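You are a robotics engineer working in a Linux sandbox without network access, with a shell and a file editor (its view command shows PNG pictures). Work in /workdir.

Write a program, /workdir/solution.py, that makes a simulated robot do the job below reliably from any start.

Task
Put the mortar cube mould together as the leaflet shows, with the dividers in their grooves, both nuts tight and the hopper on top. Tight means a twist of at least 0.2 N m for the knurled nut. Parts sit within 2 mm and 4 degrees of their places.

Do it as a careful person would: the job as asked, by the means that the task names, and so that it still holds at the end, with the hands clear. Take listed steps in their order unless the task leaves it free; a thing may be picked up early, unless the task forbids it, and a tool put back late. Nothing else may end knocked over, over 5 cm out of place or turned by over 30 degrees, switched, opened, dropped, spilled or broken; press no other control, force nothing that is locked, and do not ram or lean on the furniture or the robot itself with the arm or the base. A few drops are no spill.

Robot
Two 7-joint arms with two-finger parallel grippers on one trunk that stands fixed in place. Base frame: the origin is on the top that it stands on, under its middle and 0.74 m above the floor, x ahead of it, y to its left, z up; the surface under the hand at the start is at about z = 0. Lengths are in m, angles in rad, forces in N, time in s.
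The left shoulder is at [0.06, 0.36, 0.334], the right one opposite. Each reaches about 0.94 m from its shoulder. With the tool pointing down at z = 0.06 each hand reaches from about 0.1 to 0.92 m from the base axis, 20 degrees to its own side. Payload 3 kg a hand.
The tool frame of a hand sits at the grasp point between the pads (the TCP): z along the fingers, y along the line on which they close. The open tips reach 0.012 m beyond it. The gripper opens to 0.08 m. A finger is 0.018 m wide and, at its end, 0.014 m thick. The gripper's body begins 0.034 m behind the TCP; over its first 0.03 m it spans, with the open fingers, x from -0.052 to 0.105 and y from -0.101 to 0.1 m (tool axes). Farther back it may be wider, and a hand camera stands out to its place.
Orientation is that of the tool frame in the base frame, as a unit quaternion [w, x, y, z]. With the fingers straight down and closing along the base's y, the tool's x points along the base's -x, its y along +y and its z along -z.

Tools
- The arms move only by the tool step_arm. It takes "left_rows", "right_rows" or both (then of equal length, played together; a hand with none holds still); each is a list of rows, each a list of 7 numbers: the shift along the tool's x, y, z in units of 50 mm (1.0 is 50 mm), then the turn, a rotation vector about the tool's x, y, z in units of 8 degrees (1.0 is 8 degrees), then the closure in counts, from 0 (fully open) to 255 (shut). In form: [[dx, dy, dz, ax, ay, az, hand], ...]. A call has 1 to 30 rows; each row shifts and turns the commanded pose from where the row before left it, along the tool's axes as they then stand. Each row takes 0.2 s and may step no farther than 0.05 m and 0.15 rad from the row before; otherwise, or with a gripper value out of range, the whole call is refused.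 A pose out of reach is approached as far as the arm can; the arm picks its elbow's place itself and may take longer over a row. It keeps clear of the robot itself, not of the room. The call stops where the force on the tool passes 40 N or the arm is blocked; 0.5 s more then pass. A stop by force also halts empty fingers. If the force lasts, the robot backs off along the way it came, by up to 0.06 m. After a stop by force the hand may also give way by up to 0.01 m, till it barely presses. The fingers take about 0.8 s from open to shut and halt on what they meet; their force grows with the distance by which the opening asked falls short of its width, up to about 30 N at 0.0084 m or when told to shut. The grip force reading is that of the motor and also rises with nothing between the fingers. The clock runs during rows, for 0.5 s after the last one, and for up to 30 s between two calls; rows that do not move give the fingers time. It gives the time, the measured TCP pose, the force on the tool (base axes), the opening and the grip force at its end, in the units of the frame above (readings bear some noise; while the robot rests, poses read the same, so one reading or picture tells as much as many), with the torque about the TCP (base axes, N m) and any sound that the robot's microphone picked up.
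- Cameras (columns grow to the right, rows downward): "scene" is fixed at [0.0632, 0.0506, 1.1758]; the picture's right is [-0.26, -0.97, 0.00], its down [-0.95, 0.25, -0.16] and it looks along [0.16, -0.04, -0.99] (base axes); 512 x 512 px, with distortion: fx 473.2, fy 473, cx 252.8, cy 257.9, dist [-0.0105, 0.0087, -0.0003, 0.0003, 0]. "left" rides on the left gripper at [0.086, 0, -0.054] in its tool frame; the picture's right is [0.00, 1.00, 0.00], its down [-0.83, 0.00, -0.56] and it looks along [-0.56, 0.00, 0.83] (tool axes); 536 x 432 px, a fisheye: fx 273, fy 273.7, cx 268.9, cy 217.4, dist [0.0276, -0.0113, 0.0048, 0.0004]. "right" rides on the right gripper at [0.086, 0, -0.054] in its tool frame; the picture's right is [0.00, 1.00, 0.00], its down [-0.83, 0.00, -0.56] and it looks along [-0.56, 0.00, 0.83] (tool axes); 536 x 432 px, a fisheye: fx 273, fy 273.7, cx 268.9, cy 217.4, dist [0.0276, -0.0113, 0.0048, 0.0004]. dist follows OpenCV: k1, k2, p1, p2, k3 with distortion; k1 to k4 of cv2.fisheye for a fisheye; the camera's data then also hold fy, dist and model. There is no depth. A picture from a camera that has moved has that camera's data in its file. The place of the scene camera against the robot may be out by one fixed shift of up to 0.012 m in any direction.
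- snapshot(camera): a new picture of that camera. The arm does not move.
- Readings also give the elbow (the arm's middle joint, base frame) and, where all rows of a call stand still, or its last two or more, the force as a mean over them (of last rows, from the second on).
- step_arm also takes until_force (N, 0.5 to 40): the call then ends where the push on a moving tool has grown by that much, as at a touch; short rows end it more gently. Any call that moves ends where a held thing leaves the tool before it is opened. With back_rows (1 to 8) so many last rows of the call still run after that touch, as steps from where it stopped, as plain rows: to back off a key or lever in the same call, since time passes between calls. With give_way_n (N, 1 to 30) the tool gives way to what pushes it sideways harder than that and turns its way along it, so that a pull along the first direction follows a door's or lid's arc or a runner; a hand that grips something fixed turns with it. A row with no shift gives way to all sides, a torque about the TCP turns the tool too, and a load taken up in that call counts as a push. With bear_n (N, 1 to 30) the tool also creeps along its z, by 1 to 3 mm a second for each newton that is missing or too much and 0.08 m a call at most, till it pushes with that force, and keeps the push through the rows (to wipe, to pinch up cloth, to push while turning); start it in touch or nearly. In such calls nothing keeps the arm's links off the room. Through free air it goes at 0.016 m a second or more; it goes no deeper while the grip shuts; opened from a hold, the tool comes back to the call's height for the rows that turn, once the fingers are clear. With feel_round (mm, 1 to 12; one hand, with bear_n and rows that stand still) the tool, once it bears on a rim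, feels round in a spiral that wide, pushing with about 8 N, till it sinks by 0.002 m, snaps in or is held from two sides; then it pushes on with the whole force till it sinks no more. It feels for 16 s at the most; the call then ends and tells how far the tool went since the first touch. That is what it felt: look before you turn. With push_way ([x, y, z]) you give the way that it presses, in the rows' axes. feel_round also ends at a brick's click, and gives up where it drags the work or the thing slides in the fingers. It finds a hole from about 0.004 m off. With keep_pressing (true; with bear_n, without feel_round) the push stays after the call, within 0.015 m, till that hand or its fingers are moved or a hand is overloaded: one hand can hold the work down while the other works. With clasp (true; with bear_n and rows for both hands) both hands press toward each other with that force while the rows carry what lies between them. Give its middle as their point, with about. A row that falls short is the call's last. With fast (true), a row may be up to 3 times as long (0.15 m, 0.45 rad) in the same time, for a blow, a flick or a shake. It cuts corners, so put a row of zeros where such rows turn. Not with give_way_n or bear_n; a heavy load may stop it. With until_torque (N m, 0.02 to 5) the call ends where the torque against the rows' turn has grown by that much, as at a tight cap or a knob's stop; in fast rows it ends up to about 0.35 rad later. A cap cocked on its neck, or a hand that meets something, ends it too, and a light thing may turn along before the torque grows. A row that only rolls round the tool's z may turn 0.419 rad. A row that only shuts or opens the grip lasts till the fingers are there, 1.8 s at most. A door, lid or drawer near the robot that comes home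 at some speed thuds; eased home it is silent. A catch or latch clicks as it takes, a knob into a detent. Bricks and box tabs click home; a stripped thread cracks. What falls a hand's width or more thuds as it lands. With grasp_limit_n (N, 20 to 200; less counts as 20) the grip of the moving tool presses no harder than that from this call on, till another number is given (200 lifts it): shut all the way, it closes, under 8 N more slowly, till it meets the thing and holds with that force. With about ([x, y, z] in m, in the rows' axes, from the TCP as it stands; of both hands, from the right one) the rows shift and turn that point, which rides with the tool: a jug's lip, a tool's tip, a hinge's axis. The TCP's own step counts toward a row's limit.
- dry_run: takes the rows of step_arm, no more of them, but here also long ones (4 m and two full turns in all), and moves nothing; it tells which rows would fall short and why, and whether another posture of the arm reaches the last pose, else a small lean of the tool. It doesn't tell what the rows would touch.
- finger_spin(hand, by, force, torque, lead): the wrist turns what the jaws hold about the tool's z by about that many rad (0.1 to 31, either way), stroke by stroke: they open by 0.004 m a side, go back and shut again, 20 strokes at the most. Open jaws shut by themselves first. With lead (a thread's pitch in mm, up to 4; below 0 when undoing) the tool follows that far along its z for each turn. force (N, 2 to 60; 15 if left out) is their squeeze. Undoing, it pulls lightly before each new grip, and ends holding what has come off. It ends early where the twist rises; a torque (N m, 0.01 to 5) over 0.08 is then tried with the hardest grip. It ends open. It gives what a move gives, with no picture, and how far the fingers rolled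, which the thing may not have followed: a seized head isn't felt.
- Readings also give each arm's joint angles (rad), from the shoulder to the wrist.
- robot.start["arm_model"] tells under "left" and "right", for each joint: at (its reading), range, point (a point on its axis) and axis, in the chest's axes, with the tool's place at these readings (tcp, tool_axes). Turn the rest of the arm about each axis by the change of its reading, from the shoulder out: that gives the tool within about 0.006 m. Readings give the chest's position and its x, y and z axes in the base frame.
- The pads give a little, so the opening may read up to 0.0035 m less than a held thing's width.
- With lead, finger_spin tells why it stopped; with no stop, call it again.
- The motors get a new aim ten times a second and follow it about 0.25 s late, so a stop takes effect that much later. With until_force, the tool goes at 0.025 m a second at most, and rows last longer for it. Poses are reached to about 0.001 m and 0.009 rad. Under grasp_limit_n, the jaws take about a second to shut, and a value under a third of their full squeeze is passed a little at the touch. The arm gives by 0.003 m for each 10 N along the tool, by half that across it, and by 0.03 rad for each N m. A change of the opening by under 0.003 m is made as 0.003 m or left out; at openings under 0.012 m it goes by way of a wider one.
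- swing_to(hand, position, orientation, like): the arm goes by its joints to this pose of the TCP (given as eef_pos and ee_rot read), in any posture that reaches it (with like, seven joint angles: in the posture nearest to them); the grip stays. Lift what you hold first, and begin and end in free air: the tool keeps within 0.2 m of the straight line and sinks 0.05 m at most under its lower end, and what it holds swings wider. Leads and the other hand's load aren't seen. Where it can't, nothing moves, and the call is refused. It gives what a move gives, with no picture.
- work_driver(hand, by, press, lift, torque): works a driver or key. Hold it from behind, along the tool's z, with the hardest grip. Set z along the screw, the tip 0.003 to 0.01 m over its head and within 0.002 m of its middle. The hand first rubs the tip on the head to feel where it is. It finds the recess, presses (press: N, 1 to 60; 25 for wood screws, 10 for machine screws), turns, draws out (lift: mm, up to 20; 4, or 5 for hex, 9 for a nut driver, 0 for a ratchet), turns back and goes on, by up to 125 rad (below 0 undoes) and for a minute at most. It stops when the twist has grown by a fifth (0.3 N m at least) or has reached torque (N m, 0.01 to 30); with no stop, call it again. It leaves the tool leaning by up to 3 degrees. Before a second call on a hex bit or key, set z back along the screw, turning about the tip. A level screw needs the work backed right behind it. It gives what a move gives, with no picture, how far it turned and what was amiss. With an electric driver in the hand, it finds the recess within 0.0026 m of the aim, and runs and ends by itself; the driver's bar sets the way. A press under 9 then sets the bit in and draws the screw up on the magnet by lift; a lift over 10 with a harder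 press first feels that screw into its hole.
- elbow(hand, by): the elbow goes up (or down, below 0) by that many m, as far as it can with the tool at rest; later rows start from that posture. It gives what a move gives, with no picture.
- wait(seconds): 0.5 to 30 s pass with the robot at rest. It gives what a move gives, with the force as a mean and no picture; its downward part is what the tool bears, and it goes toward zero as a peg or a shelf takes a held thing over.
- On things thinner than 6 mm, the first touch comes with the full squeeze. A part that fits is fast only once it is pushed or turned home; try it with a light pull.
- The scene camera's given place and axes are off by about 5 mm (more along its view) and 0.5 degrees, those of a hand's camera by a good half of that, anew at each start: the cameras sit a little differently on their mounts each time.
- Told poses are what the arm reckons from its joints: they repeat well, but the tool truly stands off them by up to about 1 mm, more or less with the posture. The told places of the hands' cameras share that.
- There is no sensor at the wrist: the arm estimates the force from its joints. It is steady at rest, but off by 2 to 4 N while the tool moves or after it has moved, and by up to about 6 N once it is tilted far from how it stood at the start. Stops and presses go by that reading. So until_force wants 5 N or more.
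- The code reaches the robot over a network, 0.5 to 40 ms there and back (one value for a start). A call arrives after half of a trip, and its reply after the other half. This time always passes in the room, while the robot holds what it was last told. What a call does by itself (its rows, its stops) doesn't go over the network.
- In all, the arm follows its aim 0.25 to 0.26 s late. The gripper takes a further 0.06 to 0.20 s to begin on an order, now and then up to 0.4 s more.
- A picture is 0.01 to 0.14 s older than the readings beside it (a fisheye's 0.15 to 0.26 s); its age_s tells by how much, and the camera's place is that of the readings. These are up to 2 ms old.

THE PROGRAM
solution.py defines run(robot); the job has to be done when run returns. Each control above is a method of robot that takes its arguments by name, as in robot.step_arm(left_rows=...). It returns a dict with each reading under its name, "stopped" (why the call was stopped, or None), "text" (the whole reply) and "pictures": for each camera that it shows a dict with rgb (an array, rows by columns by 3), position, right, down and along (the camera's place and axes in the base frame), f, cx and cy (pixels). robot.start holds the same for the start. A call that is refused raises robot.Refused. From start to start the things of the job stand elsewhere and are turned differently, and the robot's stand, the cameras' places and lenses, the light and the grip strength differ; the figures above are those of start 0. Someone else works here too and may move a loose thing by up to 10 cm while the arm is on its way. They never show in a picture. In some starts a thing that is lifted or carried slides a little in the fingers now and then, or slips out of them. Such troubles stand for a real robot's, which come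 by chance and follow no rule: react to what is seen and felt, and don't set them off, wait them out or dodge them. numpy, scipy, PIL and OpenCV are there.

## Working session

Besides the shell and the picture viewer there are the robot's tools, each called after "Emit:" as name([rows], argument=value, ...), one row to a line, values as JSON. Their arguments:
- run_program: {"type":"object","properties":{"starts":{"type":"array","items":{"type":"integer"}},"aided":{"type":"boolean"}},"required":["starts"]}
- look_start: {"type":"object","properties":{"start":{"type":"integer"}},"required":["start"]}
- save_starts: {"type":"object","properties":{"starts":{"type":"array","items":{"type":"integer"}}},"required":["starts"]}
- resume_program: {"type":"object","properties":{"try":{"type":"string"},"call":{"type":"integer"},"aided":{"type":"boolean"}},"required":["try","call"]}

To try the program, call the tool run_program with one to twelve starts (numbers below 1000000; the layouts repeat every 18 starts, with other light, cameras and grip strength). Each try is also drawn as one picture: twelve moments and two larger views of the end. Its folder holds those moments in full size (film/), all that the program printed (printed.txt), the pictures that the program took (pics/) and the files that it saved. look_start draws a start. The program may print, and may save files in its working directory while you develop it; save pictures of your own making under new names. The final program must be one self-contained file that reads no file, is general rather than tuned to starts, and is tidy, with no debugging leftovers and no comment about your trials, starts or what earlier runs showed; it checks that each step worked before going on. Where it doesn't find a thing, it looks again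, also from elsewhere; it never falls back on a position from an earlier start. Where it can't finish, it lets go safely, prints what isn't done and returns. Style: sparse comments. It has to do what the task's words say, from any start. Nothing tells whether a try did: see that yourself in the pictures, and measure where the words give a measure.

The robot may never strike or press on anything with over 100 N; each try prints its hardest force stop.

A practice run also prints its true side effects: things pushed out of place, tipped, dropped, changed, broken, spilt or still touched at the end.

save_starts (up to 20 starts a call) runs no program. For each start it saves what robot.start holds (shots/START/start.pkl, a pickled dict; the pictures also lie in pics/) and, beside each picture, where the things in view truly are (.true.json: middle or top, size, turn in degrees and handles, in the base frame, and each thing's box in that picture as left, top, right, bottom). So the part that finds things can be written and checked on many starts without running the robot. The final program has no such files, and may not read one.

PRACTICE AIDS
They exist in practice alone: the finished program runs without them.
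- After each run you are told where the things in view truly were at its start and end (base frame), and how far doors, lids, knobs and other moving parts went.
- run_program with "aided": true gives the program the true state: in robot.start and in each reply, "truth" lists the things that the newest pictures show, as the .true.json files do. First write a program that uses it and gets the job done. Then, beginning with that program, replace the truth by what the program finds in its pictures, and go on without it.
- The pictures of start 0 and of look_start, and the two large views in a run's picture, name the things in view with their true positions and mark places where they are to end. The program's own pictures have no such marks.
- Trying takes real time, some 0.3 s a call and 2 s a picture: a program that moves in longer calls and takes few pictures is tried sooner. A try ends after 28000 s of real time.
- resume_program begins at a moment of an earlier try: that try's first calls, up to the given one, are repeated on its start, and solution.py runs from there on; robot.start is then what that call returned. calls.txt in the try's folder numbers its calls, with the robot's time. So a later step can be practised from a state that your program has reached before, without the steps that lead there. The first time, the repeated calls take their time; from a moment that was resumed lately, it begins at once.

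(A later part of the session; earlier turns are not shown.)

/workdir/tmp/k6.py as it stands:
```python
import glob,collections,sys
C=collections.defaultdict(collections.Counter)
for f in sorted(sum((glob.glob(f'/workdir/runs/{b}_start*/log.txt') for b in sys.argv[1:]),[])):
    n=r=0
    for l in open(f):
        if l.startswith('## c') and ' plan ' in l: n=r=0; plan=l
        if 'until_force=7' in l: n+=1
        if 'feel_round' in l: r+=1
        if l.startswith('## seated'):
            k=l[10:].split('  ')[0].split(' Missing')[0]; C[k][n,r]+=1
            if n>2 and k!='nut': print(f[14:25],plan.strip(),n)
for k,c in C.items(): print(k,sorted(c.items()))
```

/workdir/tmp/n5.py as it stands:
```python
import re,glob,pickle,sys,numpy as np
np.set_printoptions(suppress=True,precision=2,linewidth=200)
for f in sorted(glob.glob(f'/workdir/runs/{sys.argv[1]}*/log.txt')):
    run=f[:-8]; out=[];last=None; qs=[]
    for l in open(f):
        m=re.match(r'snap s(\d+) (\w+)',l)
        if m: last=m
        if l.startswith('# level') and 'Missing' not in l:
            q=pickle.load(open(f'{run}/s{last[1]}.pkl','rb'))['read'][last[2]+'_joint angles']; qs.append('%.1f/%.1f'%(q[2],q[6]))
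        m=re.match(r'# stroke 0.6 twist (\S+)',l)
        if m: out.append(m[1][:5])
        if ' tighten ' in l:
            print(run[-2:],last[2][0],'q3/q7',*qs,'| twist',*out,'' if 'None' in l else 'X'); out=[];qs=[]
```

```bash
cd /workdir && for r in runs/037_start*; do echo "== $r"; grep -n "TROUBLE\|!!\|hunt\|shove\|passed its limit\|## label" $r/log.txt | cut -c1-230; done; python tmp/n5.py 037; python tmp/k6.py 037
```

```text
== runs/037_start108
66:## label None base yaw -97
665:## c455 TROUBLE Missing('the clamp bar is not where it was')
681:## hunt clamp bar s122+4 [270.8 438.0 0.0][-0.0 0.0 -68.1] up [-0.00 -0.00 1.00] 0.97 cpu 5
== runs/037_start109
66:## label None base yaw 95
413:!! REFUSED step_arm the divider slipped out of the fingers []
414:## c290 TROUBLE Missing('the divider slipped out of the fingers')
437:## hunt divider s77+5 [313.7 293.8 4.8][-0.0 -0.0 176.3] up [-0.00 -0.00 1.00] 0.81 cpu 4
506:## c355 TROUBLE Slid('the divider has slid in the fingers')
646:!! REFUSED step_arm the divider slipped out of the fingers []
647:## c446 TROUBLE Missing('the divider slipped out of the fingers')
671:## hunt rack s117+5 [302.8 -283.2 0.0][-0.0 -0.0 -2.2] up [0.00 -0.00 1.00] 0.95 cpu 3
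672:## hunt divider s117+5 [300.1 -339.7 5.6][-0.0 0.0 -2.1] up [-0.00 -0.00 1.00] 0.86 cpu 5
== runs/037_start110
66:## label None base yaw 73
91:!! REFUSED swing_to the left arm refused: it found no way there; nothing moved [1.44 -0.01 -0.73 2.67 -1.42 0.14 -1.66]
== runs/037_start111
65:## label None base yaw 93
763:## c516 TROUBLE Missing('the nut is not where it was')
780:## hunt nut s137+5 [554.8 392.4 0.0][0.0 0.0 -0.0] up [-0.00 0.00 1.00] 0.88 cpu 3
== runs/037_start112
67:c63 123s step_arm l n=17  p=[242.3 390.7 36.1] F=[0.4 1.4 -2.9] Tz=0.27 w=0.0 | stopped in row 7 (left hand): the force on the tool passed its limit at 41 N (the readings are from after the stop); the commanded pose is now the 
75:!! REFUSED swing_to the left arm refused: it found no way there; nothing moved [1.05 -0.39 -0.36 2.90 2.70 -0.55 -2.06]
80:!! REFUSED swing_to the left arm refused: it found no way there; nothing moved [1.05 -0.39 -0.36 2.90 2.70 -0.55 -2.06]
97:## hunt base s17+5 [308.1 293.7 0.0][0.0 0.0 147.6] up [0.00 0.00 1.00] 0.82 cpu 6
98:## shoved None base [329.7 279.2 0.0][0.0 0.0 -48.5] [308.1 293.7 0.0][0.0 0.0 -32.4]
110:c103 198s step_arm r n=4  p=[416.5 256.2 40.2] F=[0.7 -0.8 0.9] Tz=-0.11 w=0.0 | stopped in row 4 (right hand): the force on the tool passed its limit at 40 N (the readings are from after the stop); the commanded pose is now t
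135:## hunt base s23+5 [306.6 272.5 0.0][0.0 0.0 137.1] up [-0.00 0.00 1.00] 0.65 cpu 5
136:## shoved None base [313.6 270.2 0.0][0.0 0.0 -51.7] [306.6 272.5 0.0][0.0 0.0 -42.9]
171:## hunt base s29+5 [309.5 262.3 0.0][-0.0 -0.0 -47.6] up [0.00 -0.00 1.00] 0.67 cpu 6
172:## shoved None base [320.2 258.9 0.0][0.0 0.0 -51.0] [309.5 262.3 0.0][0.0 0.0 -47.6]
179:## label None base yaw 132
402:## c312 TROUBLE Slid('the divider has slid in the fingers')
494:!! REFUSED swing_to the right arm refused: it found no way there; nothing moved [0.51 1.16 1.14 1.44 -0.92 1.33 -2.15]
496:!! REFUSED swing_to the right arm refused: it found no way there; nothing moved [0.51 1.16 1.14 1.44 -0.92 1.33 -2.15]
708:## c509 TROUBLE Slid('the divider has slid in the fingers')
788:## c557 TROUBLE Trouble('the divider does not go in')
812:## c574 TROUBLE Missing('the divider is not where it was')
838:## hunt divider s139+5 [348.1 387.6 0.0][0.0 0.0 45.0] up [-0.00 0.00 1.00] 0.72 cpu 5
== runs/037_start114
64:## label None base yaw -101
== runs/037_start119
68:## label None base yaw -97
333:## c236 TROUBLE Slid('the divider has slid in the fingers')
379:!! REFUSED step_arm the divider slipped out of the fingers []
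380:## c265 TROUBLE Missing('the divider slipped out of the fingers')
397:## hunt divider s71+5 [297.1 160.9 6.1][0.0 0.0 -175.8] up [-0.00 -0.00 1.00] 0.95 cpu 5
571:## c396 TROUBLE Slid('the divider has slid in the fingers')
621:!! REFUSED swing_to the left arm refused: it found no way there; nothing moved [1.01 0.35 0.13 1.73 -0.26 1.03 -1.00]
768:!! REFUSED swing_to the nut slipped out of the fingers [0.72 0.24 0.01 2.37 -0.00 0.53 -2.54]
769:## c525 TROUBLE Missing('the nut slipped out of the fingers')
786:## hunt nut s139+5 [396.9 117.4 0.0][0.0 -0.0 -0.0] up [0.00 0.00 1.00] 0.84 cpu 3
== runs/037_start120
65:## label None base yaw -86
185:!! REFUSED swing_to the left arm refused: it found no way there; nothing moved [1.14 -0.24 -0.60 2.31 0.05 1.39 -0.27]
== runs/037_start121
68:## label None base yaw -178
504:!! REFUSED step_arm the divider slipped out of the fingers []
505:## c349 TROUBLE Missing('the divider slipped out of the fingers')
527:## hunt divider s93+5 [376.8 -415.7 6.2][0.0 -0.0 6.4] up [0.00 0.00 1.00] 0.85 cpu 5
685:## c473 TROUBLE Missing('the clamp bar is not where it was')
708:## hunt clamp bar s125+5 [579.8 209.0 0.0][0.0 -0.0 4.9] up [0.00 0.00 1.00] 0.93 cpu 5
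== runs/037_start122
66:## label None base yaw -108
672:!! REFUSED swing_to the left arm refused: it found no way there; nothing moved [0.17 0.14 -0.48 2.65 -1.79 -0.08 -1.84]
677:!! REFUSED swing_to the left arm refused: it found no way there; nothing moved [0.33 0.14 -0.24 2.55 -0.87 0.31 -0.85]
== runs/037_start124
65:## label None base yaw -106
324:!! REFUSED step_arm the divider slipped out of the fingers []
325:## c230 TROUBLE Missing('the divider slipped out of the fingers')
349:## hunt divider s62+5 [294.3 -151.7 5.8][0.0 0.0 166.7] up [0.00 0.00 1.00] 0.93 cpu 5
506:!! REFUSED step_arm the divider slipped out of the fingers []
507:## c357 TROUBLE Missing('the divider slipped out of the fingers')
532:## hunt divider s95+5 [386.9 349.2 5.6][0.0 -0.0 -23.5] up [-0.00 0.00 1.00] 0.87 cpu 5
569:## c404 TROUBLE Slid('the divider has slid in the fingers')
624:## c439 TROUBLE Slid('the divider has slid in the fingers')
== runs/037_start125
68:## label None base yaw -79
1001:## c696 TROUBLE Missing('the hopper is not where it was')
1018:## hunt hopper s151+5 [585.4 -475.5 0.0][0.0 -0.0 -78.3] up [-0.00 0.00 1.00] 0.95 cpu 6
08 l q3/q7 0.1/-2.3 0.0/-2.3 0.1/-2.7 0.1/-2.7 0.1/-2.5 0.0/-2.0 | twist 0.10 0.25 0.29 
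08 l q3/q7 0.1/-2.6 0.1/-2.5 0.1/-2.5 0.2/-2.5 0.2/-2.3 0.2/-2.1 0.2/-2.6 | twist 0.16 0.15 0.12 0.45 
09 l q3/q7 0.1/-2.0 0.1/-2.0 0.2/-2.6 0.2/-2.5 0.2/-2.4 | twist 0.08 0.33 
09 l q3/q7 0.2/0.8 0.2/0.9 0.7/-2.6 0.7/-2.5 0.7/-2.6 | twist 0.30 
10 l q3/q7 0.0/-2.5 0.0/-2.5 0.1/-2.6 0.1/-2.6 0.2/-2.5 | twist 0.33 
10 r q3/q7 -0.1/1.2 -0.1/1.2 -0.0/1.1 0.1/1.0 0.1/0.8 0.2/0.5 | twist 0.24 0.30 
11 l q3/q7 -0.0/0.6 -0.0/0.6 0.6/-2.4 0.7/-2.5 0.7/-2.6 0.6/-2.0 0.6/-2.0 | twist 0.22 0.20 0.37 
11 l q3/q7 0.0/-2.3 0.0/-2.3 0.1/-2.7 0.2/-2.6 0.2/-2.6 | twist 0.35 
12 l q3/q7 0.0/-1.9 0.0/-1.9 0.4/-2.6 0.5/-2.7 0.5/-2.6 | twist 0.35 
12 l q3/q7 1.2/-0.1 1.4/-0.2 1.5/-0.8 1.5/-0.8 1.6/-0.8 1.6/-0.8 | twist 0.45 
14 l q3/q7 0.1/-2.4 0.0/-2.4 0.1/-2.6 0.2/-2.6 0.1/-2.2 | twist 0.03 0.46 
14 r q3/q7 0.2/-0.2 0.2/-0.2 -0.0/1.0 -0.0/1.1 0.0/0.9 | twist 0.03 0.46 
19 l q3/q7 0.0/0.6 0.0/0.6 0.7/-2.5 0.7/-2.6 0.6/-2.1 | twist 0.01 0.31 
19 r q3/q7 -0.1/0.6 -0.1/0.6 0.0/1.1 0.1/0.9 0.1/0.9 | twist 0.34 
20 l q3/q7 0.2/0.7 0.2/0.7 0.7/-2.5 0.7/-2.6 0.7/-2.4 | twist 0.13 0.37 
20 l q3/q7 -0.0/-3.0 -0.0/-3.0 0.0/-2.7 0.1/-2.7 0.1/-2.4 0.1/-1.9 | twist 0.02 0.27 0.34 
21 r q3/q7 0.0/-1.2 0.0/-1.2 -0.4/0.9 -0.4/1.1 -0.4/1.1 | twist 0.08 0.28 
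21 r q3/q7 0.1/-1.1 0.1/-1.1 0.2/1.1 0.3/1.1 0.3/0.6 0.3/0.1 0.3/0.2 | twist 0.10 0.23 0.24 0.31 
22 l q3/q7 0.0/0.2 0.0/0.2 0.5/-2.6 0.5/-2.6 0.5/-2.3 | twist 0.40 
22 l q3/q7 -0.1/0.6 -0.1/0.6 0.6/-2.4 0.6/-2.7 0.6/-2.3 | twist 0.49 
24 l q3/q7 0.0/-3.0 0.0/-2.9 0.1/-2.5 0.1/-2.6 0.1/-2.3 | twist 0.65 
24 r q3/q7 0.1/-2.0 0.1/-2.0 -0.4/0.9 -0.4/1.0 -0.4/1.0 | twist 0.47 
25 l q3/q7 -0.0/1.1 -0.0/1.1 0.7/-2.4 0.8/-2.6 0.8/-2.6 | twist 0.35 
25 l q3/q7 0.1/-1.9 0.1/-1.9 0.3/-2.5 0.3/-2.5 0.2/-2.1 | twist -0.03 0.30 
037_start11 ## c302 plan divider right 0.1 from [352 374] grasp [0 0] pitch 0 skew 0 seat [72 -27] cpu 2 8
037_start11 ## c499 plan clamp bar right 0.9 from [353 306] grasp [0 0] pitch 0 skew 0 seat [-98 0] cpu 2 4
037_start12 ## c283 plan divider left 1.2 from [369 508] grasp [0 0] pitch 0 skew 0 seat [72 -27] cpu 8 4
037_start12 ## c282 plan divider left 0.0 from [278 -135] grasp [0 0] pitch 0 skew 0 seat [24 -27] cpu 0 4
037_start12 ## c310 plan divider left 0.1 from [350 138] grasp [0 0] pitch 0 skew 0 seat [72 -27] cpu 0 3
middle wall [((1, 0), 12)]
side wall [((1, 0), 24)]
divider [((1, 0), 87), ((2, 0), 5), ((3, 0), 1), ((4, 0), 2), ((8, 0), 1)]
clamp bar [((1, 0), 23), ((4, 0), 1)]
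nut [((1, 0), 17), ((1, 1), 7)]
hopper [((1, 0), 12)]
```

```bash
cd /workdir && for r in runs/037_start*; do echo "== $r"; grep "## seated \(hopper\|clamp\)" $r/log.txt | cut -c1-200; done; ls runs/037_start109 | grep -v "pkl$"; cat src/b_shapes.py
```

```text
== runs/037_start108
## seated clamp bar  [-0.1 -0.0 0.1][0.0 0.1 0.2] [0.96 560.34]
## seated clamp bar  [0.6 -0.1 0.3][0.0 0.1 -0.0] [0.98 562.69]
## seated hopper  [0.1 -0.1 -0.1][-0.4 0.1 -0.2] [0.97 2583.32]
== runs/037_start109
## seated clamp bar  [-1.2 -0.3 0.2][0.0 0.3 -0.2] [0.95 565.11]
## seated clamp bar  [0.0 0.1 -0.2][-0.0 0.4 0.2] [0.93 578.69]
## seated hopper  [1.2 -0.1 -0.9][-0.2 0.2 0.1] [0.96 1991.56]
== runs/037_start110
## seated clamp bar  [-0.2 0.1 0.6][-0.0 0.1 0.0] [0.93 556.38]
## seated clamp bar  [0.4 -0.1 0.5][0.0 -0.3 -0.2] [0.94 555.74]
## seated hopper  [0.3 -0.2 0.5][-0.5 -0.0 0.0] [0.82 2710.04]
== runs/037_start111
## seated clamp bar  [0.9 0.0 0.1][0.0 -0.0 -0.1] [0.96 557.92]
## seated clamp bar  [-0.4 0.1 0.1][-0.1 0.1 0.1] [0.98 505.60]
## seated hopper  [0.1 -0.3 -0.5][-0.1 -0.0 -0.1] [0.96 2398.23]
== runs/037_start112
## seated clamp bar  [-0.5 -0.1 0.8][0.0 -0.2 -0.2] [0.88 561.13]
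## seated clamp bar  [-0.4 0.1 0.1][0.0 -0.2 0.1] [0.99 552.51]
## seated hopper  [0.1 -0.6 -1.7][0.3 0.1 -0.1] [0.88 2344.04]
== runs/037_start114
## seated clamp bar  [-0.9 -0.2 -0.1][0.0 -0.1 -0.0] [0.99 559.59]
## seated clamp bar  [0.1 -0.1 0.4][0.1 -0.0 0.0] [0.94 551.15]
## seated hopper  [-0.2 0.1 -0.6][-0.4 -0.2 -0.2] [0.96 2364.65]
== runs/037_start119
## seated clamp bar  [-0.7 -0.2 0.1][0.0 0.1 -0.1] [0.98 560.45]
## seated clamp bar  [0.8 -0.0 -0.0][0.0 -0.1 0.1] [0.97 560.90]
## seated hopper  [0.1 -0.3 0.2][-0.3 -0.0 0.1] [0.95 2642.74]
== runs/037_start120
## seated clamp bar  [-0.6 0.1 0.6][-0.0 -0.1 0.1] [0.94 567.19]
## seated clamp bar  [-0.8 -0.1 -0.1][-0.0 -0.1 0.1] [0.87 553.10]
## seated hopper  [0.2 0.1 -0.7][-0.5 0.3 0.1] [0.83 2358.82]
== runs/037_start121
## seated clamp bar  [0.0 0.1 0.5][0.0 -0.2 0.1] [0.99 571.84]
## seated clamp bar  [0.0 -0.1 0.2][0.0 -0.0 0.4] [0.89 552.79]
## seated hopper  [0.9 0.3 -0.1][-0.2 0.2 -0.4] [0.85 2235.07]
== runs/037_start122
## seated clamp bar  [0.3 -0.0 0.6][0.0 0.2 0.1] [0.87 556.63]
## seated clamp bar  [-0.5 -0.1 0.3][0.0 0.2 -0.1] [0.93 587.65]
## seated hopper  [-0.1 0.3 -0.1][-0.1 0.1 0.0] [0.84 2498.61]
== runs/037_start124
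## seated clamp bar  [-0.4 0.2 0.3][-0.0 0.0 -0.1] [0.89 568.83]
## seated clamp bar  [0.8 0.1 0.3][-0.0 0.0 0.0] [0.98 553.29]
## seated hopper  [0.1 -0.5 0.1][-0.4 -0.0 -0.2] [0.95 2603.97]
== runs/037_start125
## seated clamp bar  [0.3 -0.1 -0.1][-0.0 0.1 0.1] [0.97 556.04]
## seated clamp bar  [0.6 0.2 -0.3][0.0 0.1 0.3] [0.91 504.99]
## seated hopper  [-0.3 -0.2 -0.3][-0.2 0.1 -0.2] [0.83 2454.08]
calls.txt
film
film.png
log.txt
pics
printed.txt
solution.py


# ---------------------------------------------------------------- the kit and the hand, in mm

PLATE = 15
STUD_X, STUD_TOP, DOWEL_Y, DOWEL_TOP = 98, 76, 54, 28
WALL_HEIGHT = 40
GROOVES = (-72, -24, 24, 72)
RACK_SLOTS = (-57, -19, 19, 57)
RACK_FLOOR = 6
SHEET = (420, 297)
SHEET_LEAN = 54 * DEG


def base_shape():
    s = Shape()
    s.box((-118.9, 118.9), (-74.2, 74.2), (0, PLATE))
    s.loop(rectangle(118.9, 74.2), PLATE)
    s.loop(rectangle(119.6, 74.8), 0.3)
    for x in (STUD_X, -STUD_X):
        s.rod(x, 0, PLATE + 1, STUD_TOP - 1, 2.85)
        s.box((x - 2.1, x + 2.1), (-2.1, 2.1), (PLATE, STUD_TOP))
        for y in (DOWEL_Y, -DOWEL_Y):
            s.rod(x, y, PLATE, DOWEL_TOP - 3, 2.9)
            s.ring(x, y, DOWEL_TOP, 1.7)
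            s.box((x - 2, x + 2), (y - 2, y + 2), (PLATE, DOWEL_TOP - 2))
    s.hull = s.boxes + np.array([[-1, -1, 0], [1, 1, 0]]) * MM
    return s


def wall_shape(grooved):
    """A wall with grooves in none of its faces, in the +y one or in both."""
    s = Shape()
    grooves = [p for g in GROOVES for p in ((g - 4.45, 7), (g - 4.45, 4), (g + 4.45, 4), (g + 4.45, 7))]
    front, back = ([(-109, 7), *grooves * (grooved > k), (109, 7)] for k in range(2))
    s.prism(front + [(-x, -y) for x, y in back], 0, WALL_HEIGHT)
    s.box((-109, 109), (-4 if grooved > 1 else -7, 4 if grooved else 7), (0, WALL_HEIGHT))
    for a, b in zip([-109] + [g + 4.45 for g in GROOVES], [g - 4.45 for g in GROOVES] + [109]):
        s.box((a, b), (-7, 7), (0, WALL_HEIGHT))
    for x in (STUD_X, -STUD_X):
        s.ring(x, 0, WALL_HEIGHT, 3.25)
    return s


def divider_shape():
    s = Shape(1.5)
    s.box((-22.3, 22.3), (-3.85, 3.85), (0, 40))
    s.prism(rectangle(22.3, 3.85), 0, 40)
    return s


def rack_shape():
    s = Shape()
    s.box((-29.8, 29.8), (-77.9, 77.9), (0, RACK_FLOOR))
    s.loop(rectangle(29.8, 77.9), 0)
    for a, b in zip([-77.9] + [y + 4.5 for y in RACK_SLOTS], [y - 4.5 for y in RACK_SLOTS] + [77.9]):
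        s.box((-29.8, 29.8), (a, b), (0, 18))
        s.loop([(29.8, a), (29.8, b), (-29.8, b), (-29.8, a)], 18)
    return s


def clamp_shape():
    s = Shape()
    s.box((-68.3, 68.3), (-10, 10), (8, 18))
    s.loop(rectangle(68.3, 10), 18)
    s.ring(0, 0, 18, 3.25)
    for p in rectangle(68.3, 10):
        s.line((*p, 0), (*p, 18))
    for e in (1, -1):
        s.box((e * 62.3, e * 68.3), (-10, 10), (0, 18))
        s.line((-62.3, e * 10, 8), (62.3, e * 10, 8))
        s.loop([(e * 62.3, 10), (e * 68.3, 10), (e * 68.3, -10), (e * 62.3, -10)], 0)
    s.hull = s.boxes
    return s


def nut_shape():
    """A knurled head with chamfered rims on a narrower collar."""
    s = Shape(1.5)
    for z, r in ((17, 3.05), (17, 13.05), (5.6, 13.8), (0, 7), (0, 3.05)):
        s.ring(0, 0, z, r)
    s.rod(0, 0, 6, 16, 14)
    s.rod(0, 0, 0, 5, 7)
    for a in np.linspace(9, 81, 5) * DEG:
        for r, z in ((13.7, (5.6, 15.5)), (6.9, (0, 17))):
            s.box((-r * np.cos(a), r * np.cos(a)), (-r * np.sin(a), r * np.sin(a)), z)
    return s


def hopper_shape():
    s = Shape()
    s.prism(rectangle(71, 50), 10, 39)
    s.prism(rectangle(68.1, 47), 7, 39)
    s.loop(rectangle(83, 64.7), 10)
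    for e in (1, -1):
        s.box((e * 68.1, e * 71), (-50, 50), (7, 39))
        s.box((-71, 71), (e * 47, e * 50), (7, 39))
        s.box((e * 68.1, e * 83), (-64.7, 64.7), (7, 10))
        s.box((-83, 83), (e * 47, e * 64.7), (7, 10))
        s.box((-83, 83), (e * 62.5, e * 64.7), (0, 10))
        s.line((-83, e * 65.3, 0), (83, e * 65.3, 0))
        s.line((e * 83, -62, 7), (e * 83, 62, 7))
    s.hull = s.boxes
    return s


def leaflet_shape():
    """The sheet on its stand: x runs from its foot to the back; the stand is taken as stairs."""
    s = Shape(4.0)
    w, back, top = SHEET[0] / 2, SHEET[1] * np.cos(SHEET_LEAN), SHEET[1] * np.sin(SHEET_LEAN)
    corners = [(0, -w, 3), (0, w, 3), (back, w, top + 3), (back, -w, top + 3)]
    for a, b in zip(corners, corners[1:] + corners[:1]):
        s.line(a, b)
    for k in np.arange(1, 12) / 12:
        s.box((k * back + 4, back), (-w + 2, w - 2), (0, k * top))
    return s


SHAPES = {"base": base_shape(), "wall": wall_shape(0), "side wall": wall_shape(1), "middle wall": wall_shape(2),
          "divider": divider_shape(), "rack": rack_shape(), "clamp bar": clamp_shape(), "nut": nut_shape(),
          "hopper": hopper_shape(), "leaflet": leaflet_shape()}
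REVERSIBLE = ("middle wall", "side wall", "divider")


def resting(kind, pose):
    """The pose of a part centred on the origin, lying on the face that is lowest in the given pose."""
    up = np.argmax(np.abs(pose[2, :3]))
    z, x = np.eye(3)[up] * np.sign(pose[2, up]), np.eye(3)[0 if up else 2]
    T = frame(R=np.array([x, np.cross(z, x), z]))
    corners = apply(T, SHAPES[kind].extent()[0])
    return shifted(T, -np.r_[corners.mean(0)[:2], corners[:, 2].min()])


def righted(kind, pose):
    """The same place of a part, with its top upward if it is alike both ways up."""
    if kind in REVERSIBLE and pose[2, 2] < 0:
        pose = pose @ frame((0, 0, SHAPES[kind].extent()[0, 1, 2])) @ pitched(np.pi)
    if kind == "nut":
        pose = pose @ flat(0, 0, 0, np.arctan2(pose[2, 1], pose[2, 0]) if tilt_of(pose) > 0.1 else -yaw_of(pose))
    return pose


def settled(kind, pose):
    """The pose with the lowest face made level and the middle kept."""
    middle, up = SHAPES[kind].middle(), pose[:3, :3] @ resting(kind, pose)[2, :3]
    R = rot(unit(np.cross(up, (0, 0, 1))) * np.arccos(min(up[2], 1))) @ pose[:3, :3]
    return frame(apply(pose, middle) - R @ middle, R)


def grounded(kind, pose):
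    return raised(pose, -lowest(SHAPES[kind].extent(), pose[None])[0])


def landed(kind, pose):
    """Where a part comes to rest that is let go on the bench."""
    return righted(kind, grounded(kind, settled(kind, pose)))


def lowest(boxes, poses):
    up = poses[:, None, 2, :3]
    return poses[:, 2, 3] + np.minimum(up * boxes[:, 0], up * boxes[:, 1]).sum(2).min(1)


def boxes_of(*rows):
    s = Shape()
    for row in rows:
        s.box(*row)
    return s.boxes


# A finger from its pad outward: half width, from and to along the closing line, from and to along the tool.
FINGER = [(9, 0, 15, -12, 12), (10, 6, 22, -24, -4), (11, 10, 28, -40, -18), (11, 0, 28, -40, -32)]
PALM = boxes_of(((-32, 29), (-104, 104), (-110, -35)))
HAND = boxes_of(((-22, 22), (-103, 103), (-107, -35)), ((-53, 33), (-24, 24), (-110, -34)),
                ((62, 108), (-19, 19), (-85, -44)), ((30, 70), (-10, 10), (-100, -55)))
MAST = boxes_of(((-50, 50), (-32, 32), (0, 55)), ((-32, 32), (-50, 50), (0, 55)), ((-38, 38), (-34, 34), (0, 100)),
                ((-110, 73), (-29, 29), (98, 135)), ((-55, 20), (-26, 26), (130, 300)),
                ((-95, -10), (-26, 26), (300, 500)), ((-180, -45), (-35, 35), (500, 1000)),
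                ((-900, -100), (-20, 20), (0, 1000)))
PEDESTAL = boxes_of(((-150, 45), (-96, 96), (0, 16)), ((-135, 55), (-72, 72), (0, 95)))
LEAFLET_SHEET = boxes_of(((0, SHEET[1] + 4), (-SHEET[0] / 2 - 2, SHEET[0] / 2 + 2), (-60, 3)))
LEAFLET_STAND = boxes_of(((120, 260), (-SHEET[0] / 2, SHEET[0] / 2), (0, 170)))
ROOM_WALL = boxes_of(((0, 500), (-2000, 2000), (-500, 2000)))
```

```bash
cd /workdir && n=$(grep -n "plan hopper" runs/037_start109/log.txt | head -1 | cut -d: -f1); sed -n "$n,\$p" runs/037_start109/log.txt | cut -c1-170; echo; n=$(grep -n "plan hopper" runs/037_start121/log.txt | head -1 | cut -d: -f1); sed -n "$n,\$p" runs/037_start121/log.txt | grep -v "wait\|snap" | cut -c1-170 | tail -32
```

```text
## c772 plan hopper right 0.1 from [470 -389] grasp [0 48] pitch 0 skew 0 seat [0 0] cpu 0
c773 1146s swing_to l n=0  p=[505.5 319.0 356.4] F=[-0.7 1.2 0.1] Tz=-0.01 w=0.0421 J=[-0.26 -0.34 0.34 2.35 0.06 1.12 -1.13] dq=0.01
c774 1148s swing_to l n=0  p=[328.9 543.9 616.4] F=[-0.6 0.0 0.0] Tz=0.07 w=0.0421 J=[-0.61 -0.60 0.00 1.90 0.00 1.84 -0.60] dq=0.01
c775 1150s swing_to r n=0  p=[497.0 -483.6 352.4] F=[1.2 -1.8 2.0] Tz=0.11 w=0.0408 J=[-0.24 -0.30 -0.03 2.34 -0.01 1.10 -0.54] dq=0.01
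c776 1152s swing_to r n=0  p=[445.4 -347.5 111.7] F=[1.3 -2.9 2.9] Tz=0.23 w=0.0408 J=[-0.08 0.01 0.11 2.77 -0.01 0.36 -0.50] dq=0.14
c777 1153s step_arm r n=1  p=[445.4 -347.6 111.7] F=[2.1 -2.2 3.0] Tz=0.16 w=0.0239
c778 1154s wait r n=0 seconds=0.5 p=[445.4 -347.6 111.7] F=[2.1 -2.1 2.9] Tz=0.15 w=0.0239
snap s172 right
# confirm hopper  [470.4 -388.3 0.0][0.0 0.0 31.4] [0.92 2783.81]
c780 1156s step_arm r n=2 until_force=10 p=[444.4 -347.0 57.9] F=[0.3 0.8 2.3] Tz=0.26 w=0.0239
c781 1158s wait r n=0 seconds=0.5 p=[444.3 -347.1 58.0] F=[0.1 0.9 2.3] Tz=0.24 w=0.0239
snap s173 right
# confirm hopper  [470.6 -388.3 0.0][-0.0 0.0 31.2] [0.99 2365.63]
c783 1160s step_arm r n=2 until_force=10 p=[444.9 -347.0 26.1] F=[1.1 -1.4 2.5] Tz=0.27 w=0.0239
c784 1160s wait r n=0 seconds=0.5 p=[444.8 -347.1 26.2] F=[1.1 -1.1 2.4] Tz=0.28 w=0.0239
snap s174 right
# confirm hopper  [470.6 -388.2 0.0][-0.0 0.0 31.2] [0.85 1806.98]
c786 1162s step_arm r n=1  p=[444.8 -347.1 26.1] F=[1.8 -0.5 2.0] Tz=0.35 w=0.0031
c787 1163s wait r n=0 seconds=0.5 p=[444.9 -347.1 26.1] F=[1.5 -0.7 1.9] Tz=0.33 w=0.0031
snap s175 right
# feel hopper [-0.3 0.4 0.2][0.2 0.0 0.1] 0.99
c789 1164s step_arm r n=4  p=[445.1 -347.4 112.3] F=[-0.3 -1.1 -2.3] Tz=-0.05 w=0.0031
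c790 1166s swing_to r n=0  p=[439.4 -222.0 137.9] F=[0.1 -3.2 -0.5] Tz=-0.02 w=0.0031 J=[0.08 -0.04 0.28 2.71 0.02 0.47 -0.58] dq=0.19
c791 1168s swing_to r n=0  p=[299.4 -1.8 136.9] F=[1.1 -3.1 -2.5] Tz=0.15 w=0.0031 J=[0.97 0.03 0.01 2.63 -0.00 0.48 -0.67] dq=0.01
c792 1169s wait r n=0 seconds=0.5 p=[299.4 -1.7 137.0] F=[1.3 -3.0 -2.4] Tz=0.16 w=0.0031
snap s176 right
# feel hopper [-0.5 0.1 0.3][0.3 -0.1 0.1] 0.97
# sight [0.81 2923.26] [348.0 2.7 -1.0][0.0 -0.1 95.3] seat off [0.0 0.0 0.0][0.0 0.0 0.0]
# part in seat frame [0.3 0.3 64.0][-0.3 -0.0 -0.5]
c794 1170s step_arm r n=1 until_force=10 p=[299.6 -2.5 110.7] F=[-0.6 -0.9 1.1] Tz=0.25 w=0.0031
c795 1172s wait r n=0 seconds=0.5 p=[299.5 -2.6 110.9] F=[-0.4 -0.8 1.1] Tz=0.25 w=0.0031
snap s177 right
# feel hopper [-0.5 0.1 0.3][0.2 -0.1 0.1] 0.97
# sight [0.79 2773.49] [348.5 2.9 -0.9][-0.2 -0.1 95.1] seat off [0.0 0.0 0.0][0.0 0.0 0.0]
# part in seat frame [-0.5 0.5 37.6][0.1 -0.2 0.2]
c797 1172s step_arm r n=1 until_force=10 p=[300.2 -2.5 104.2] F=[0.7 0.0 0.2] Tz=0.32 w=0.0031
c798 1174s wait r n=0 seconds=0.5 p=[300.2 -2.4 104.3] F=[0.9 0.0 0.2] Tz=0.32 w=0.0031
snap s178 right
# feel hopper [-0.6 -0.1 0.1][0.2 -0.0 0.1] 0.98
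# sight [0.82 2830.87] [348.6 3.3 -1.1][-0.4 -0.2 95.1] seat off [0.0 0.0 0.0][0.0 0.0 0.0]
# part in seat frame [-0.8 -0.5 31.3][0.3 -0.2 0.2]
c800 1175s step_arm r n=4 until_force=7 p=[299.1 -2.0 96.6] F=[1.9 -2.9 -0.3] Tz=0.13 w=0.0031
c801 1177s step_arm r n=9 until_force=12 p=[299.8 -0.8 73.7] F=[-1.3 -3.2 10.2] Tz=0.16 w=0.0031
c802 1179s step_arm r n=1  p=[299.6 -0.9 73.8] F=[-0.7 0.2 2.6] Tz=0.17 w=0.0239
c803 1180s step_arm r n=3  p=[299.6 -1.8 137.1] F=[0.2 0.4 0.8] Tz=-0.02 w=0.0239
c804 1181s wait r n=0 seconds=0.5 p=[299.1 -2.0 137.0] F=[0.0 0.3 1.0] Tz=0.0 w=0.0239
snap s179 right
# sight [0.64 5608.82] [348.2 3.0 -0.8][-0.2 0.2 95.2] seat off [0.0 0.0 0.0][0.0 0.0 0.0]
## seated hopper  [1.2 -0.1 -0.9][-0.2 0.2 0.1] [0.96 1991.56]
c806 1183s swing_to r n=0  p=[516.0 -273.7 375.7] F=[1.0 0.9 2.7] Tz=-0.01 w=0.0239 J=[0.18 -0.28 0.01 2.27 -0.01 1.16 -0.64] dq=0.01
c807 1185s swing_to r n=0  p=[328.4 -544.0 616.8] F=[2.1 -2.0 0.9] Tz=0.01 w=0.0239 J=[-0.57 -0.60 -0.02 1.90 -0.01 1.84 -0.59] dq=0.03
## c807 end

## c766 plan hopper right 0.1 from [503 -363] grasp [0 -48] pitch 0 skew 0 seat [0 0] cpu 0
c767 1140s swing_to r n=0  p=[454.6 -365.3 111.3] F=[-1.9 -1.0 0.2] Tz=0.09 w=0.0423 J=[-0.07 0.03 0.06 2.75 -0.00 0.36 1.51] dq=0.06
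c768 1141s step_arm r n=1  p=[454.7 -365.4 111.2] F=[-1.9 -0.9 0.2] Tz=0.05 w=0.0241
# confirm hopper  [503.5 -362.7 0.0][0.0 0.0 -87.7] [0.91 2348.64]
c771 1145s step_arm r n=2 until_force=10 p=[454.9 -365.1 57.7] F=[-1.1 -1.7 0.9] Tz=0.02 w=0.0241
# confirm hopper  [503.7 -362.8 -0.0][-0.0 0.0 -87.7] [0.96 2295.26]
c774 1148s step_arm r n=2 until_force=10 p=[455.2 -365.3 25.8] F=[-1.5 -0.4 0.5] Tz=0.04 w=0.0241
# confirm hopper  [503.6 -362.7 0.0][0.0 0.0 -87.7] [0.94 1665.81]
c777 1151s step_arm r n=1  p=[455.1 -365.3 25.7] F=[-1.0 -0.5 0.4] Tz=0.01 w=0.0032
# feel hopper [0.7 0.6 -0.6][0.1 -0.2 -0.0] 0.96
c780 1153s step_arm r n=4  p=[455.1 -364.6 112.4] F=[0.3 0.0 -2.7] Tz=0.02 w=0.0032
c781 1155s swing_to r n=0  p=[442.4 -232.4 136.5] F=[0.9 -1.6 -1.3] Tz=0.28 w=0.0032 J=[0.18 -0.03 0.15 2.72 0.01 0.46 0.27] dq=0.14
# feel hopper [0.4 0.7 -0.5][0.1 -0.1 -0.1] 0.92
# sight [0.88 3045.47] [440.0 -184.1 -0.2][-0.1 -0.2 -177.6] seat off [0.0 0.0 0.0][0.0 0.0 0.0]
# part in seat frame [-0.0 0.5 63.3][0.0 -0.1 -0.2]
c784 1158s step_arm r n=1 until_force=10 p=[442.5 -233.0 111.2] F=[-1.6 -1.0 -3.3] Tz=0.15 w=0.0032
# feel hopper [0.5 0.7 -0.3][0.1 -0.0 -0.1] 0.91
# sight [0.86 3053.47] [440.1 -184.1 -0.2][-0.1 -0.1 -177.7] seat off [0.0 0.0 0.0][0.0 0.0 0.0]
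# part in seat frame [-0.1 0.1 37.9][-0.1 -0.1 -0.2]
c787 1160s step_arm r n=1 until_force=10 p=[442.4 -233.1 104.7] F=[-0.2 -0.1 -2.3] Tz=0.17 w=0.0032
# feel hopper [0.4 0.8 -0.3][0.1 -0.0 -0.1] 0.91
# sight [0.89 2824.58] [440.1 -183.9 -0.3][-0.1 -0.1 -177.6] seat off [0.0 0.0 0.0][0.0 0.0 0.0]
# part in seat frame [0.0 -0.2 30.7][0.0 -0.1 -0.2]
c790 1163s step_arm r n=4 until_force=7 p=[442.3 -233.4 97.2] F=[-0.3 0.0 -2.1] Tz=0.08 w=0.0032
c791 1165s step_arm r n=9 until_force=12 p=[443.3 -233.1 73.8] F=[-1.7 -1.1 4.1] Tz=0.0 w=0.0032
c792 1166s step_arm r n=1  p=[443.2 -233.2 74.0] F=[-1.1 -0.4 -1.6] Tz=0.11 w=0.0241
c793 1168s step_arm r n=3  p=[442.2 -233.4 136.5] F=[-0.2 0.3 -1.5] Tz=-0.1 w=0.0241
# sight [0.83 5556.91] [439.9 -184.5 0.3][-0.6 -0.5 -177.5] seat off [0.0 0.0 0.0][0.0 0.0 0.0]
## seated hopper  [0.9 0.3 -0.1][-0.2 0.2 -0.4] [0.85 2235.07]
c796 1171s swing_to r n=0  p=[509.2 -421.5 369.6] F=[-0.6 -1.6 -1.3] Tz=0.2 w=0.0241 J=[-0.19 -0.31 0.05 2.31 0.00 1.15 -0.16] dq=0.02
c797 1173s swing_to r n=0  p=[329.0 -543.0 616.8] F=[-0.4 -0.5 -0.3] Tz=0.11 w=0.0241 J=[-0.56 -0.60 -0.02 1.90 -0.01 1.84 -0.58] dq=0.04
## c797 end
```

```bash
cd /workdir && sed -n 690,845p runs/037_start112/log.txt | grep -v " wait \|snap" | cut -c1-190
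```

```text
# feel divider [-0.2 0.2 0.3][-0.0 -0.1 0.1] 0.73
# sight [0.89 3737.49] [311.0 263.7 1.1][0.1 0.3 132.5] seat off [0.1 -0.0 0.0][0.0 0.0 0.0]
# part in seat frame [-0.8 -0.3 49.4][0.4 0.0 -0.1]
c502 810s step_arm l n=1 until_force=10 p=[282.9 334.6 98.2] F=[1.6 0.1 -0.6] Tz=0.0 w=0.0079
# feel divider [-1.8 0.1 1.7][-0.1 -1.1 0.1] 0.99
# sight [0.88 4043.57] [311.0 263.8 1.2][0.2 0.3 132.5] seat off [0.1 0.0 0.0][0.0 0.0 0.1]
# part in seat frame [0.2 -0.4 40.9][0.3 -1.0 -0.2]
c505 812s step_arm l n=3 until_force=7 p=[283.0 334.7 93.7] F=[1.7 0.5 -0.4] Tz=0.02 w=0.0079
c506 813s step_arm l n=11 until_force=12 p=[283.2 335.4 92.7] F=[1.0 0.6 -2.8] Tz=0.13 w=0.0079 | stopped in row 3 (left hand): touch
c507 814s step_arm l n=1  p=[281.7 334.8 100.5] F=[1.1 0.7 -3.5] Tz=-0.07 w=0.0079
# feel divider [-4.4 0.0 3.1][-0.1 -1.0 0.1] 0.95
# part in seat frame Slid('the divider has slid in the fingers')
## c509 TROUBLE Slid('the divider has slid in the fingers')
c510 815s step_arm l n=1  p=[282.6 334.8 128.5] F=[-0.7 -0.4 -3.1] Tz=-0.2 w=0.0079
## c510 plan divider left 0.7 from [-31 0] grasp [-1 -0] pitch 43 skew 0 seat [72 -27] cpu 0
c511 816s swing_to l n=0  p=[282.4 334.3 133.8] F=[-0.6 -0.2 -2.4] Tz=0.01 w=0.0079 J=[-0.19 -0.15 0.03 2.86 0.43 1.13 0.24] dq=0.01
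# feel divider [-0.2 0.2 -0.1][0.0 0.0 0.0] 0.70
# sight [0.90 3325.71] [310.9 263.8 1.1][0.2 0.1 132.5] seat off [0.1 -0.1 0.0][-0.0 0.0 0.1]
# part in seat frame [0.6 -0.5 73.4][-0.3 -0.2 -0.2]
c514 819s step_arm l n=1 until_force=10 p=[281.7 333.8 110.2] F=[0.1 -0.9 -1.1] Tz=-0.16 w=0.0079
# feel divider [0.1 0.0 0.1][0.0 -0.1 -0.0] 0.96
# sight [0.84 3862.61] [310.8 263.7 1.2][0.3 0.3 132.4] seat off [0.1 -0.0 0.0][0.0 0.0 -0.1]
# part in seat frame [-0.7 -0.4 49.4][0.1 -0.3 0.3]
c517 821s step_arm l n=1 until_force=10 p=[282.0 333.9 102.5] F=[0.0 -1.0 -1.2] Tz=-0.06 w=0.0079
# feel divider [0.0 -0.1 -0.0][0.0 -0.1 -0.0] 0.96
# sight [0.86 3751.44] [310.9 263.5 1.3][0.2 0.3 132.4] seat off [0.1 -0.0 0.0][-0.0 0.0 0.0]
# part in seat frame [-0.2 -0.4 42.3][0.3 0.1 -0.2]
c520 823s step_arm l n=4 until_force=7 p=[282.0 333.9 96.4] F=[0.0 -1.4 -1.0] Tz=-0.08 w=0.0079
c521 824s step_arm l n=11 until_force=12 p=[281.9 333.8 90.2] F=[1.1 -0.1 -1.3] Tz=0.0 w=0.0077 | stopped in row 3 (left hand): touch
c522 825s step_arm l n=1  p=[281.3 334.7 104.1] F=[0.6 -0.3 -2.6] Tz=0.01 w=0.0077
# feel divider [-0.2 -0.4 0.1][0.0 -0.0 -0.1] 0.85
# sight [0.84 3704.82] [310.8 264.0 1.3][0.2 0.3 132.4] seat off [0.0 0.0 0.0][-0.0 -0.0 0.0]
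# part in seat frame [-0.5 -0.3 43.0][-0.2 0.0 -0.0]
c525 828s step_arm l n=4 until_force=7 p=[281.9 334.9 97.4] F=[0.2 0.5 -1.4] Tz=0.09 w=0.0077
c526 829s step_arm l n=11 until_force=12 p=[282.0 334.9 90.0] F=[-0.4 0.2 -1.9] Tz=-0.08 w=0.0077 | stopped in row 4 (left hand): touch
c527 830s step_arm l n=1  p=[280.8 335.7 103.3] F=[0.4 -0.8 -2.8] Tz=-0.18 w=0.0077
# feel divider [-1.1 -0.4 0.9][0.1 0.5 -0.2] 0.71
# sight [0.81 3723.98] [310.7 263.8 1.2][0.2 0.3 132.4] seat off [0.0 -0.0 0.0][-0.0 0.0 0.0]
# part in seat frame [-0.2 0.9 41.6][0.3 0.4 -0.0]
c530 832s step_arm l n=4 until_force=7 p=[279.8 334.4 97.0] F=[-0.2 -0.5 -1.1] Tz=-0.06 w=0.0077
c531 833s step_arm l n=11 until_force=12 p=[280.0 334.6 88.5] F=[0.1 0.4 -1.3] Tz=0.01 w=0.0077 | stopped in row 4 (left hand): touch
c532 834s step_arm l n=1  p=[279.8 333.1 105.0] F=[0.6 0.8 -2.8] Tz=0.04 w=0.0077
# feel divider [-1.4 -0.1 0.8][0.1 0.6 -0.2] 0.71
# sight [0.86 3675.99] [310.9 264.0 1.0][0.2 0.2 132.5] seat off [0.0 -0.0 0.0][0.0 0.0 -0.0]
# part in seat frame [-2.2 0.1 43.1][0.1 0.2 0.1]
c535 837s step_arm l n=4 until_force=7 p=[282.1 334.2 98.2] F=[0.7 -0.2 -1.5] Tz=-0.04 w=0.0077
c536 838s step_arm l n=11 until_force=12 p=[282.2 334.4 87.7] F=[0.4 -0.3 -2.4] Tz=-0.15 w=0.0077 | stopped in row 4 (left hand): touch
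c537 839s step_arm l n=1  p=[281.8 335.3 105.3] F=[-0.2 -0.2 -2.5] Tz=0.06 w=0.0077
# feel divider [1.2 -0.1 0.5][0.1 0.3 -0.2] 0.78
# sight [0.85 3698.36] [310.6 263.6 1.1][0.1 0.3 132.5] seat off [0.0 -0.0 0.0][-0.0 0.0 -0.0]
# part in seat frame [-0.4 0.5 45.4][0.1 -0.2 0.1]
c540 841s step_arm l n=5 until_force=7 p=[282.6 334.8 96.3] F=[-0.3 0.7 -1.7] Tz=0.09 w=0.0077
c541 843s step_arm l n=11 until_force=12 p=[282.5 334.8 86.6] F=[0.2 1.5 -1.9] Tz=-0.06 w=0.0077 | stopped in row 4 (left hand): touch
c542 843s step_arm l n=1  p=[282.1 334.3 103.1] F=[-0.2 0.1 -3.3] Tz=-0.3 w=0.0077
# feel divider [1.8 0.0 0.1][0.1 0.1 -0.2] 0.78
# sight [0.84 3714.36] [311.0 263.8 1.1][0.1 0.3 132.5] seat off [0.1 -0.0 0.0][-0.0 0.0 -0.0]
# part in seat frame [-1.7 -0.6 44.1][-0.1 0.2 -0.1]
c545 846s step_arm l n=4 until_force=7 p=[282.1 336.4 95.3] F=[0.1 -0.1 -2.1] Tz=-0.21 w=0.0077
c546 847s step_arm l n=11 until_force=12 p=[281.9 336.2 85.7] F=[0.8 0.2 -3.0] Tz=-0.15 w=0.0077 | stopped in row 4 (left hand): touch
c547 848s step_arm l n=1  p=[281.7 336.3 101.7] F=[0.9 -0.5 -3.4] Tz=-0.18 w=0.0077
# feel divider [0.8 -0.3 1.6][0.1 0.0 -0.2] 0.90
# sight [0.87 3756.40] [310.9 263.6 1.0][0.1 0.3 132.5] seat off [0.1 -0.0 0.0][-0.0 -0.0 -0.0]
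# part in seat frame [0.1 1.2 41.0][0.1 -0.5 -0.2]
c550 850s step_arm l n=3 until_force=7 p=[280.8 333.9 95.8] F=[0.8 0.0 -1.5] Tz=-0.16 w=0.0077
c551 852s step_arm l n=11 until_force=12 p=[280.6 334.2 85.8] F=[0.6 -0.1 -0.6] Tz=-0.19 w=0.0077 | stopped in row 4 (left hand): touch
c552 852s step_arm l n=1  p=[280.8 334.4 103.8] F=[0.4 -0.9 -2.8] Tz=-0.35 w=0.0077
# feel divider [0.9 -0.1 1.6][0.1 0.0 -0.1] 0.78
# sight [0.87 3681.02] [310.9 263.6 0.9][-0.0 0.3 132.5] seat off [0.1 0.0 0.0][-0.0 0.0 -0.1]
# part in seat frame [-2.4 -0.0 43.4][-0.2 0.1 0.3]
c555 855s step_arm l n=5 until_force=7 p=[284.9 337.2 96.8] F=[-0.3 -1.2 -1.4] Tz=-0.2 w=0.0077
c556 856s step_arm l n=11 until_force=12 p=[285.4 337.4 82.9] F=[0.7 0.0 -0.7] Tz=-0.13 w=0.0077 | stopped in row 5 (left hand): touch
c557 857s step_arm l n=1  p=[283.3 337.6 103.8] F=[0.4 -0.5 -3.3] Tz=-0.3 w=0.0077
## c557 TROUBLE Trouble('the divider does not go in')
c558 858s step_arm l n=2  p=[284.1 338.0 134.4] F=[-0.7 -0.6 -3.6] Tz=-0.36 w=0.0077
## c558 plan divider left 0.0 from [-30 -0] grasp [1 0] pitch 43 skew 0 to [360.0 400.0 0.0][0.0 0.0 45.0] cpu 0
c559 860s swing_to l n=0  p=[360.8 400.2 104.7] F=[-0.2 0.2 -1.6] Tz=-0.02 w=0.0077 J=[-0.43 0.15 0.13 2.58 0.34 1.12 0.22] dq=0.03
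# feel divider [1.8 -0.0 -0.9][-0.0 0.0 0.0] 0.93
c562 863s step_arm l n=5 until_force=9 p=[361.1 401.3 62.6] F=[-0.7 1.5 -0.9] Tz=0.09 w=0.0077
# feel divider [2.0 0.2 -0.8][-0.1 0.0 0.1] 0.89
c565 867s step_arm l n=13 until_force=9 p=[361.0 400.8 42.4] F=[-0.8 0.0 -0.4] Tz=0.14 w=0.0077 | stopped in row 13 (left hand): touch
c566 868s step_arm l n=1  p=[361.0 400.8 42.4] F=[-0.7 -0.2 -1.1] Tz=0.14 w=0.0286
c567 869s step_arm l n=3  p=[361.1 400.3 104.4] F=[0.2 -0.1 -1.1] Tz=-0.12 w=0.0286
# confirm divider  [360.0 400.0 -0.0][-0.0 0.0 44.6] [0.44 164.12]
## c569 plan divider right 1.0 from [360 400] grasp [0 0] pitch -10 skew 0 seat [72 -27] cpu 1
c570 874s swing_to l n=0  p=[329.1 543.8 617.0] F=[-0.3 -0.8 -1.5] Tz=-0.03 w=0.0286 J=[-0.59 -0.60 -0.01 1.90 -0.00 1.84 -0.60] dq=0.01
c571 877s swing_to r n=0  p=[644.8 55.9 398.6] F=[0.0 -2.0 0.1] Tz=-0.02 w=0.0286 J=[0.47 0.49 0.27 1.25 -0.32 1.34 0.21] dq=0.02
c572 879s swing_to r n=0  p=[359.6 399.9 123.1] F=[1.1 -1.4 -0.7] Tz=-0.18 w=0.0286 J=[1.01 1.11 0.37 0.94 -0.47 1.00 0.61] dq=0.00
# confirm divider Missing('the divider is not where it was') [360.0 400.0 -0.0][-0.0 0.0 44.6] [0.10 245.04]
## c574 TROUBLE Missing('the divider is not where it was')
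c575 881s step_arm r n=1  p=[359.9 399.8 123.3] F=[1.5 -1.1 0.2] Tz=-0.19 w=0.0286
c576 882s swing_to r n=0  p=[360.9 401.6 203.1] F=[0.5 -0.4 -0.5] Tz=-0.11 w=0.0286 J=[1.02 1.02 0.38 0.90 -0.44 1.12 0.58] dq=0.01
c577 885s swing_to r n=0  p=[662.5 -162.0 495.9] F=[-1.8 -0.5 0.5] Tz=-0.17 w=0.0286 J=[0.22 0.21 0.18 1.40 -0.22 1.48 -0.01] dq=0.01
c578 887s swing_to r n=0  p=[330.0 -544.1 616.9] F=[0.2 1.2 -1.0] Tz=0.05 w=0.0286 J=[-0.57 -0.60 -0.02 1.90 -0.01 1.84 -0.59] dq=0.03
c579 890s swing_to l n=0  p=[401.3 399.7 197.0] F=[-0.9 2.6 -1.3] Tz=0.26 w=0.0286 J=[0.27 -0.04 -0.36 2.46 -0.07 1.31 -0.05] dq=0.07
c582 893s swing_to l n=0  p=[328.5 543.6 616.7] F=[0.5 1.0 -1.4] Tz=-0.07 w=0.0286 J=[-0.57 -0.60 -0.02 1.90 -0.01 1.84 -0.59] dq=0.03
c583 895s swing_to r n=0  p=[625.1 -178.7 388.3] F=[-1.6 -1.0 0.3] Tz=-0.1 w=0.0286 J=[-0.02 0.23 0.53 1.67 -0.55 1.50 0.20] dq=0.01
c584 897s swing_to r n=0  p=[298.0 338.2 179.1] F=[-0.8 -2.7 0.9] Tz=-0.07 w=0.0286 J=[0.54 1.02 1.04 1.44 -1.03 1.13 0.95] dq=0.06
c587 901s swing_to r n=0  p=[626.1 -182.7 397.5] F=[-0.3 -1.5 0.6] Tz=-0.1 w=0.0286 J=[-0.07 0.21 0.56 1.67 -0.52 1.49 0.18] dq=0.04
c588 903s swing_to r n=0  p=[328.2 -543.3 616.9] F=[0.8 -0.8 0.4] Tz=-0.06 w=0.0286 J=[-0.57 -0.60 -0.02 1.90 -0.01 1.84 -0.59] dq=0.03
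c589 906s swing_to l n=0  p=[360.4 488.1 179.1] F=[-0.1 0.2 0.4] Tz=0.01 w=0.0286 J=[-0.16 -0.38 -0.33 2.90 0.01 0.67 -2.04] dq=0.05
c592 910s swing_to l n=0  p=[447.5 400.1 179.3] F=[-0.6 1.5 0.2] Tz=-0.05 w=0.0286 J=[-0.06 -0.14 -0.04 2.65 -0.03 0.77 -3.22] dq=0.06
c595 915s swing_to l n=0  p=[328.7 543.9 616.6] F=[-0.5 1.4 -1.0] Tz=-0.12 w=0.0286 J=[-0.57 -0.60 -0.02 1.90 -0.01 1.84 -0.59] dq=0.03
c596 918s swing_to r n=0  p=[627.0 -200.6 453.2] F=[0.3 -0.6 -0.4] Tz=-0.18 w=0.0286 J=[0.07 0.05 0.24 1.71 -0.12 1.34 -0.45] dq=0.08
c597 920s swing_to r n=0  p=[359.4 311.5 178.8] F=[1.4 -0.3 0.7] Tz=0.03 w=0.0286 J=[0.85 0.71 0.36 1.51 -0.23 0.84 -0.31] dq=0.01
## hunt divider s139+5 [348.1 387.6 0.0][0.0 0.0 45.0] up [-0.00 0.00 1.00] 0.72 cpu 5
## c599 plan divider right 1.1 from [348 388] grasp [0 0] pitch -10 skew 0 seat [72 -27] cpu 2
c600 933s swing_to r n=0  p=[348.2 386.7 123.3] F=[-0.1 -1.2 1.0] Tz=-0.05 w=0.0286 J=[0.86 1.09 0.60 1.09 -0.72 0.99 0.73] dq=0.01
# confirm divider  [349.1 385.8 0.0][0.0 0.0 45.1] [0.80 311.88]
c603 937s step_arm r n=3 until_force=10 p=[349.1 384.9 61.8] F=[1.0 -1.2 1.2] Tz=-0.14 w=0.0286
```

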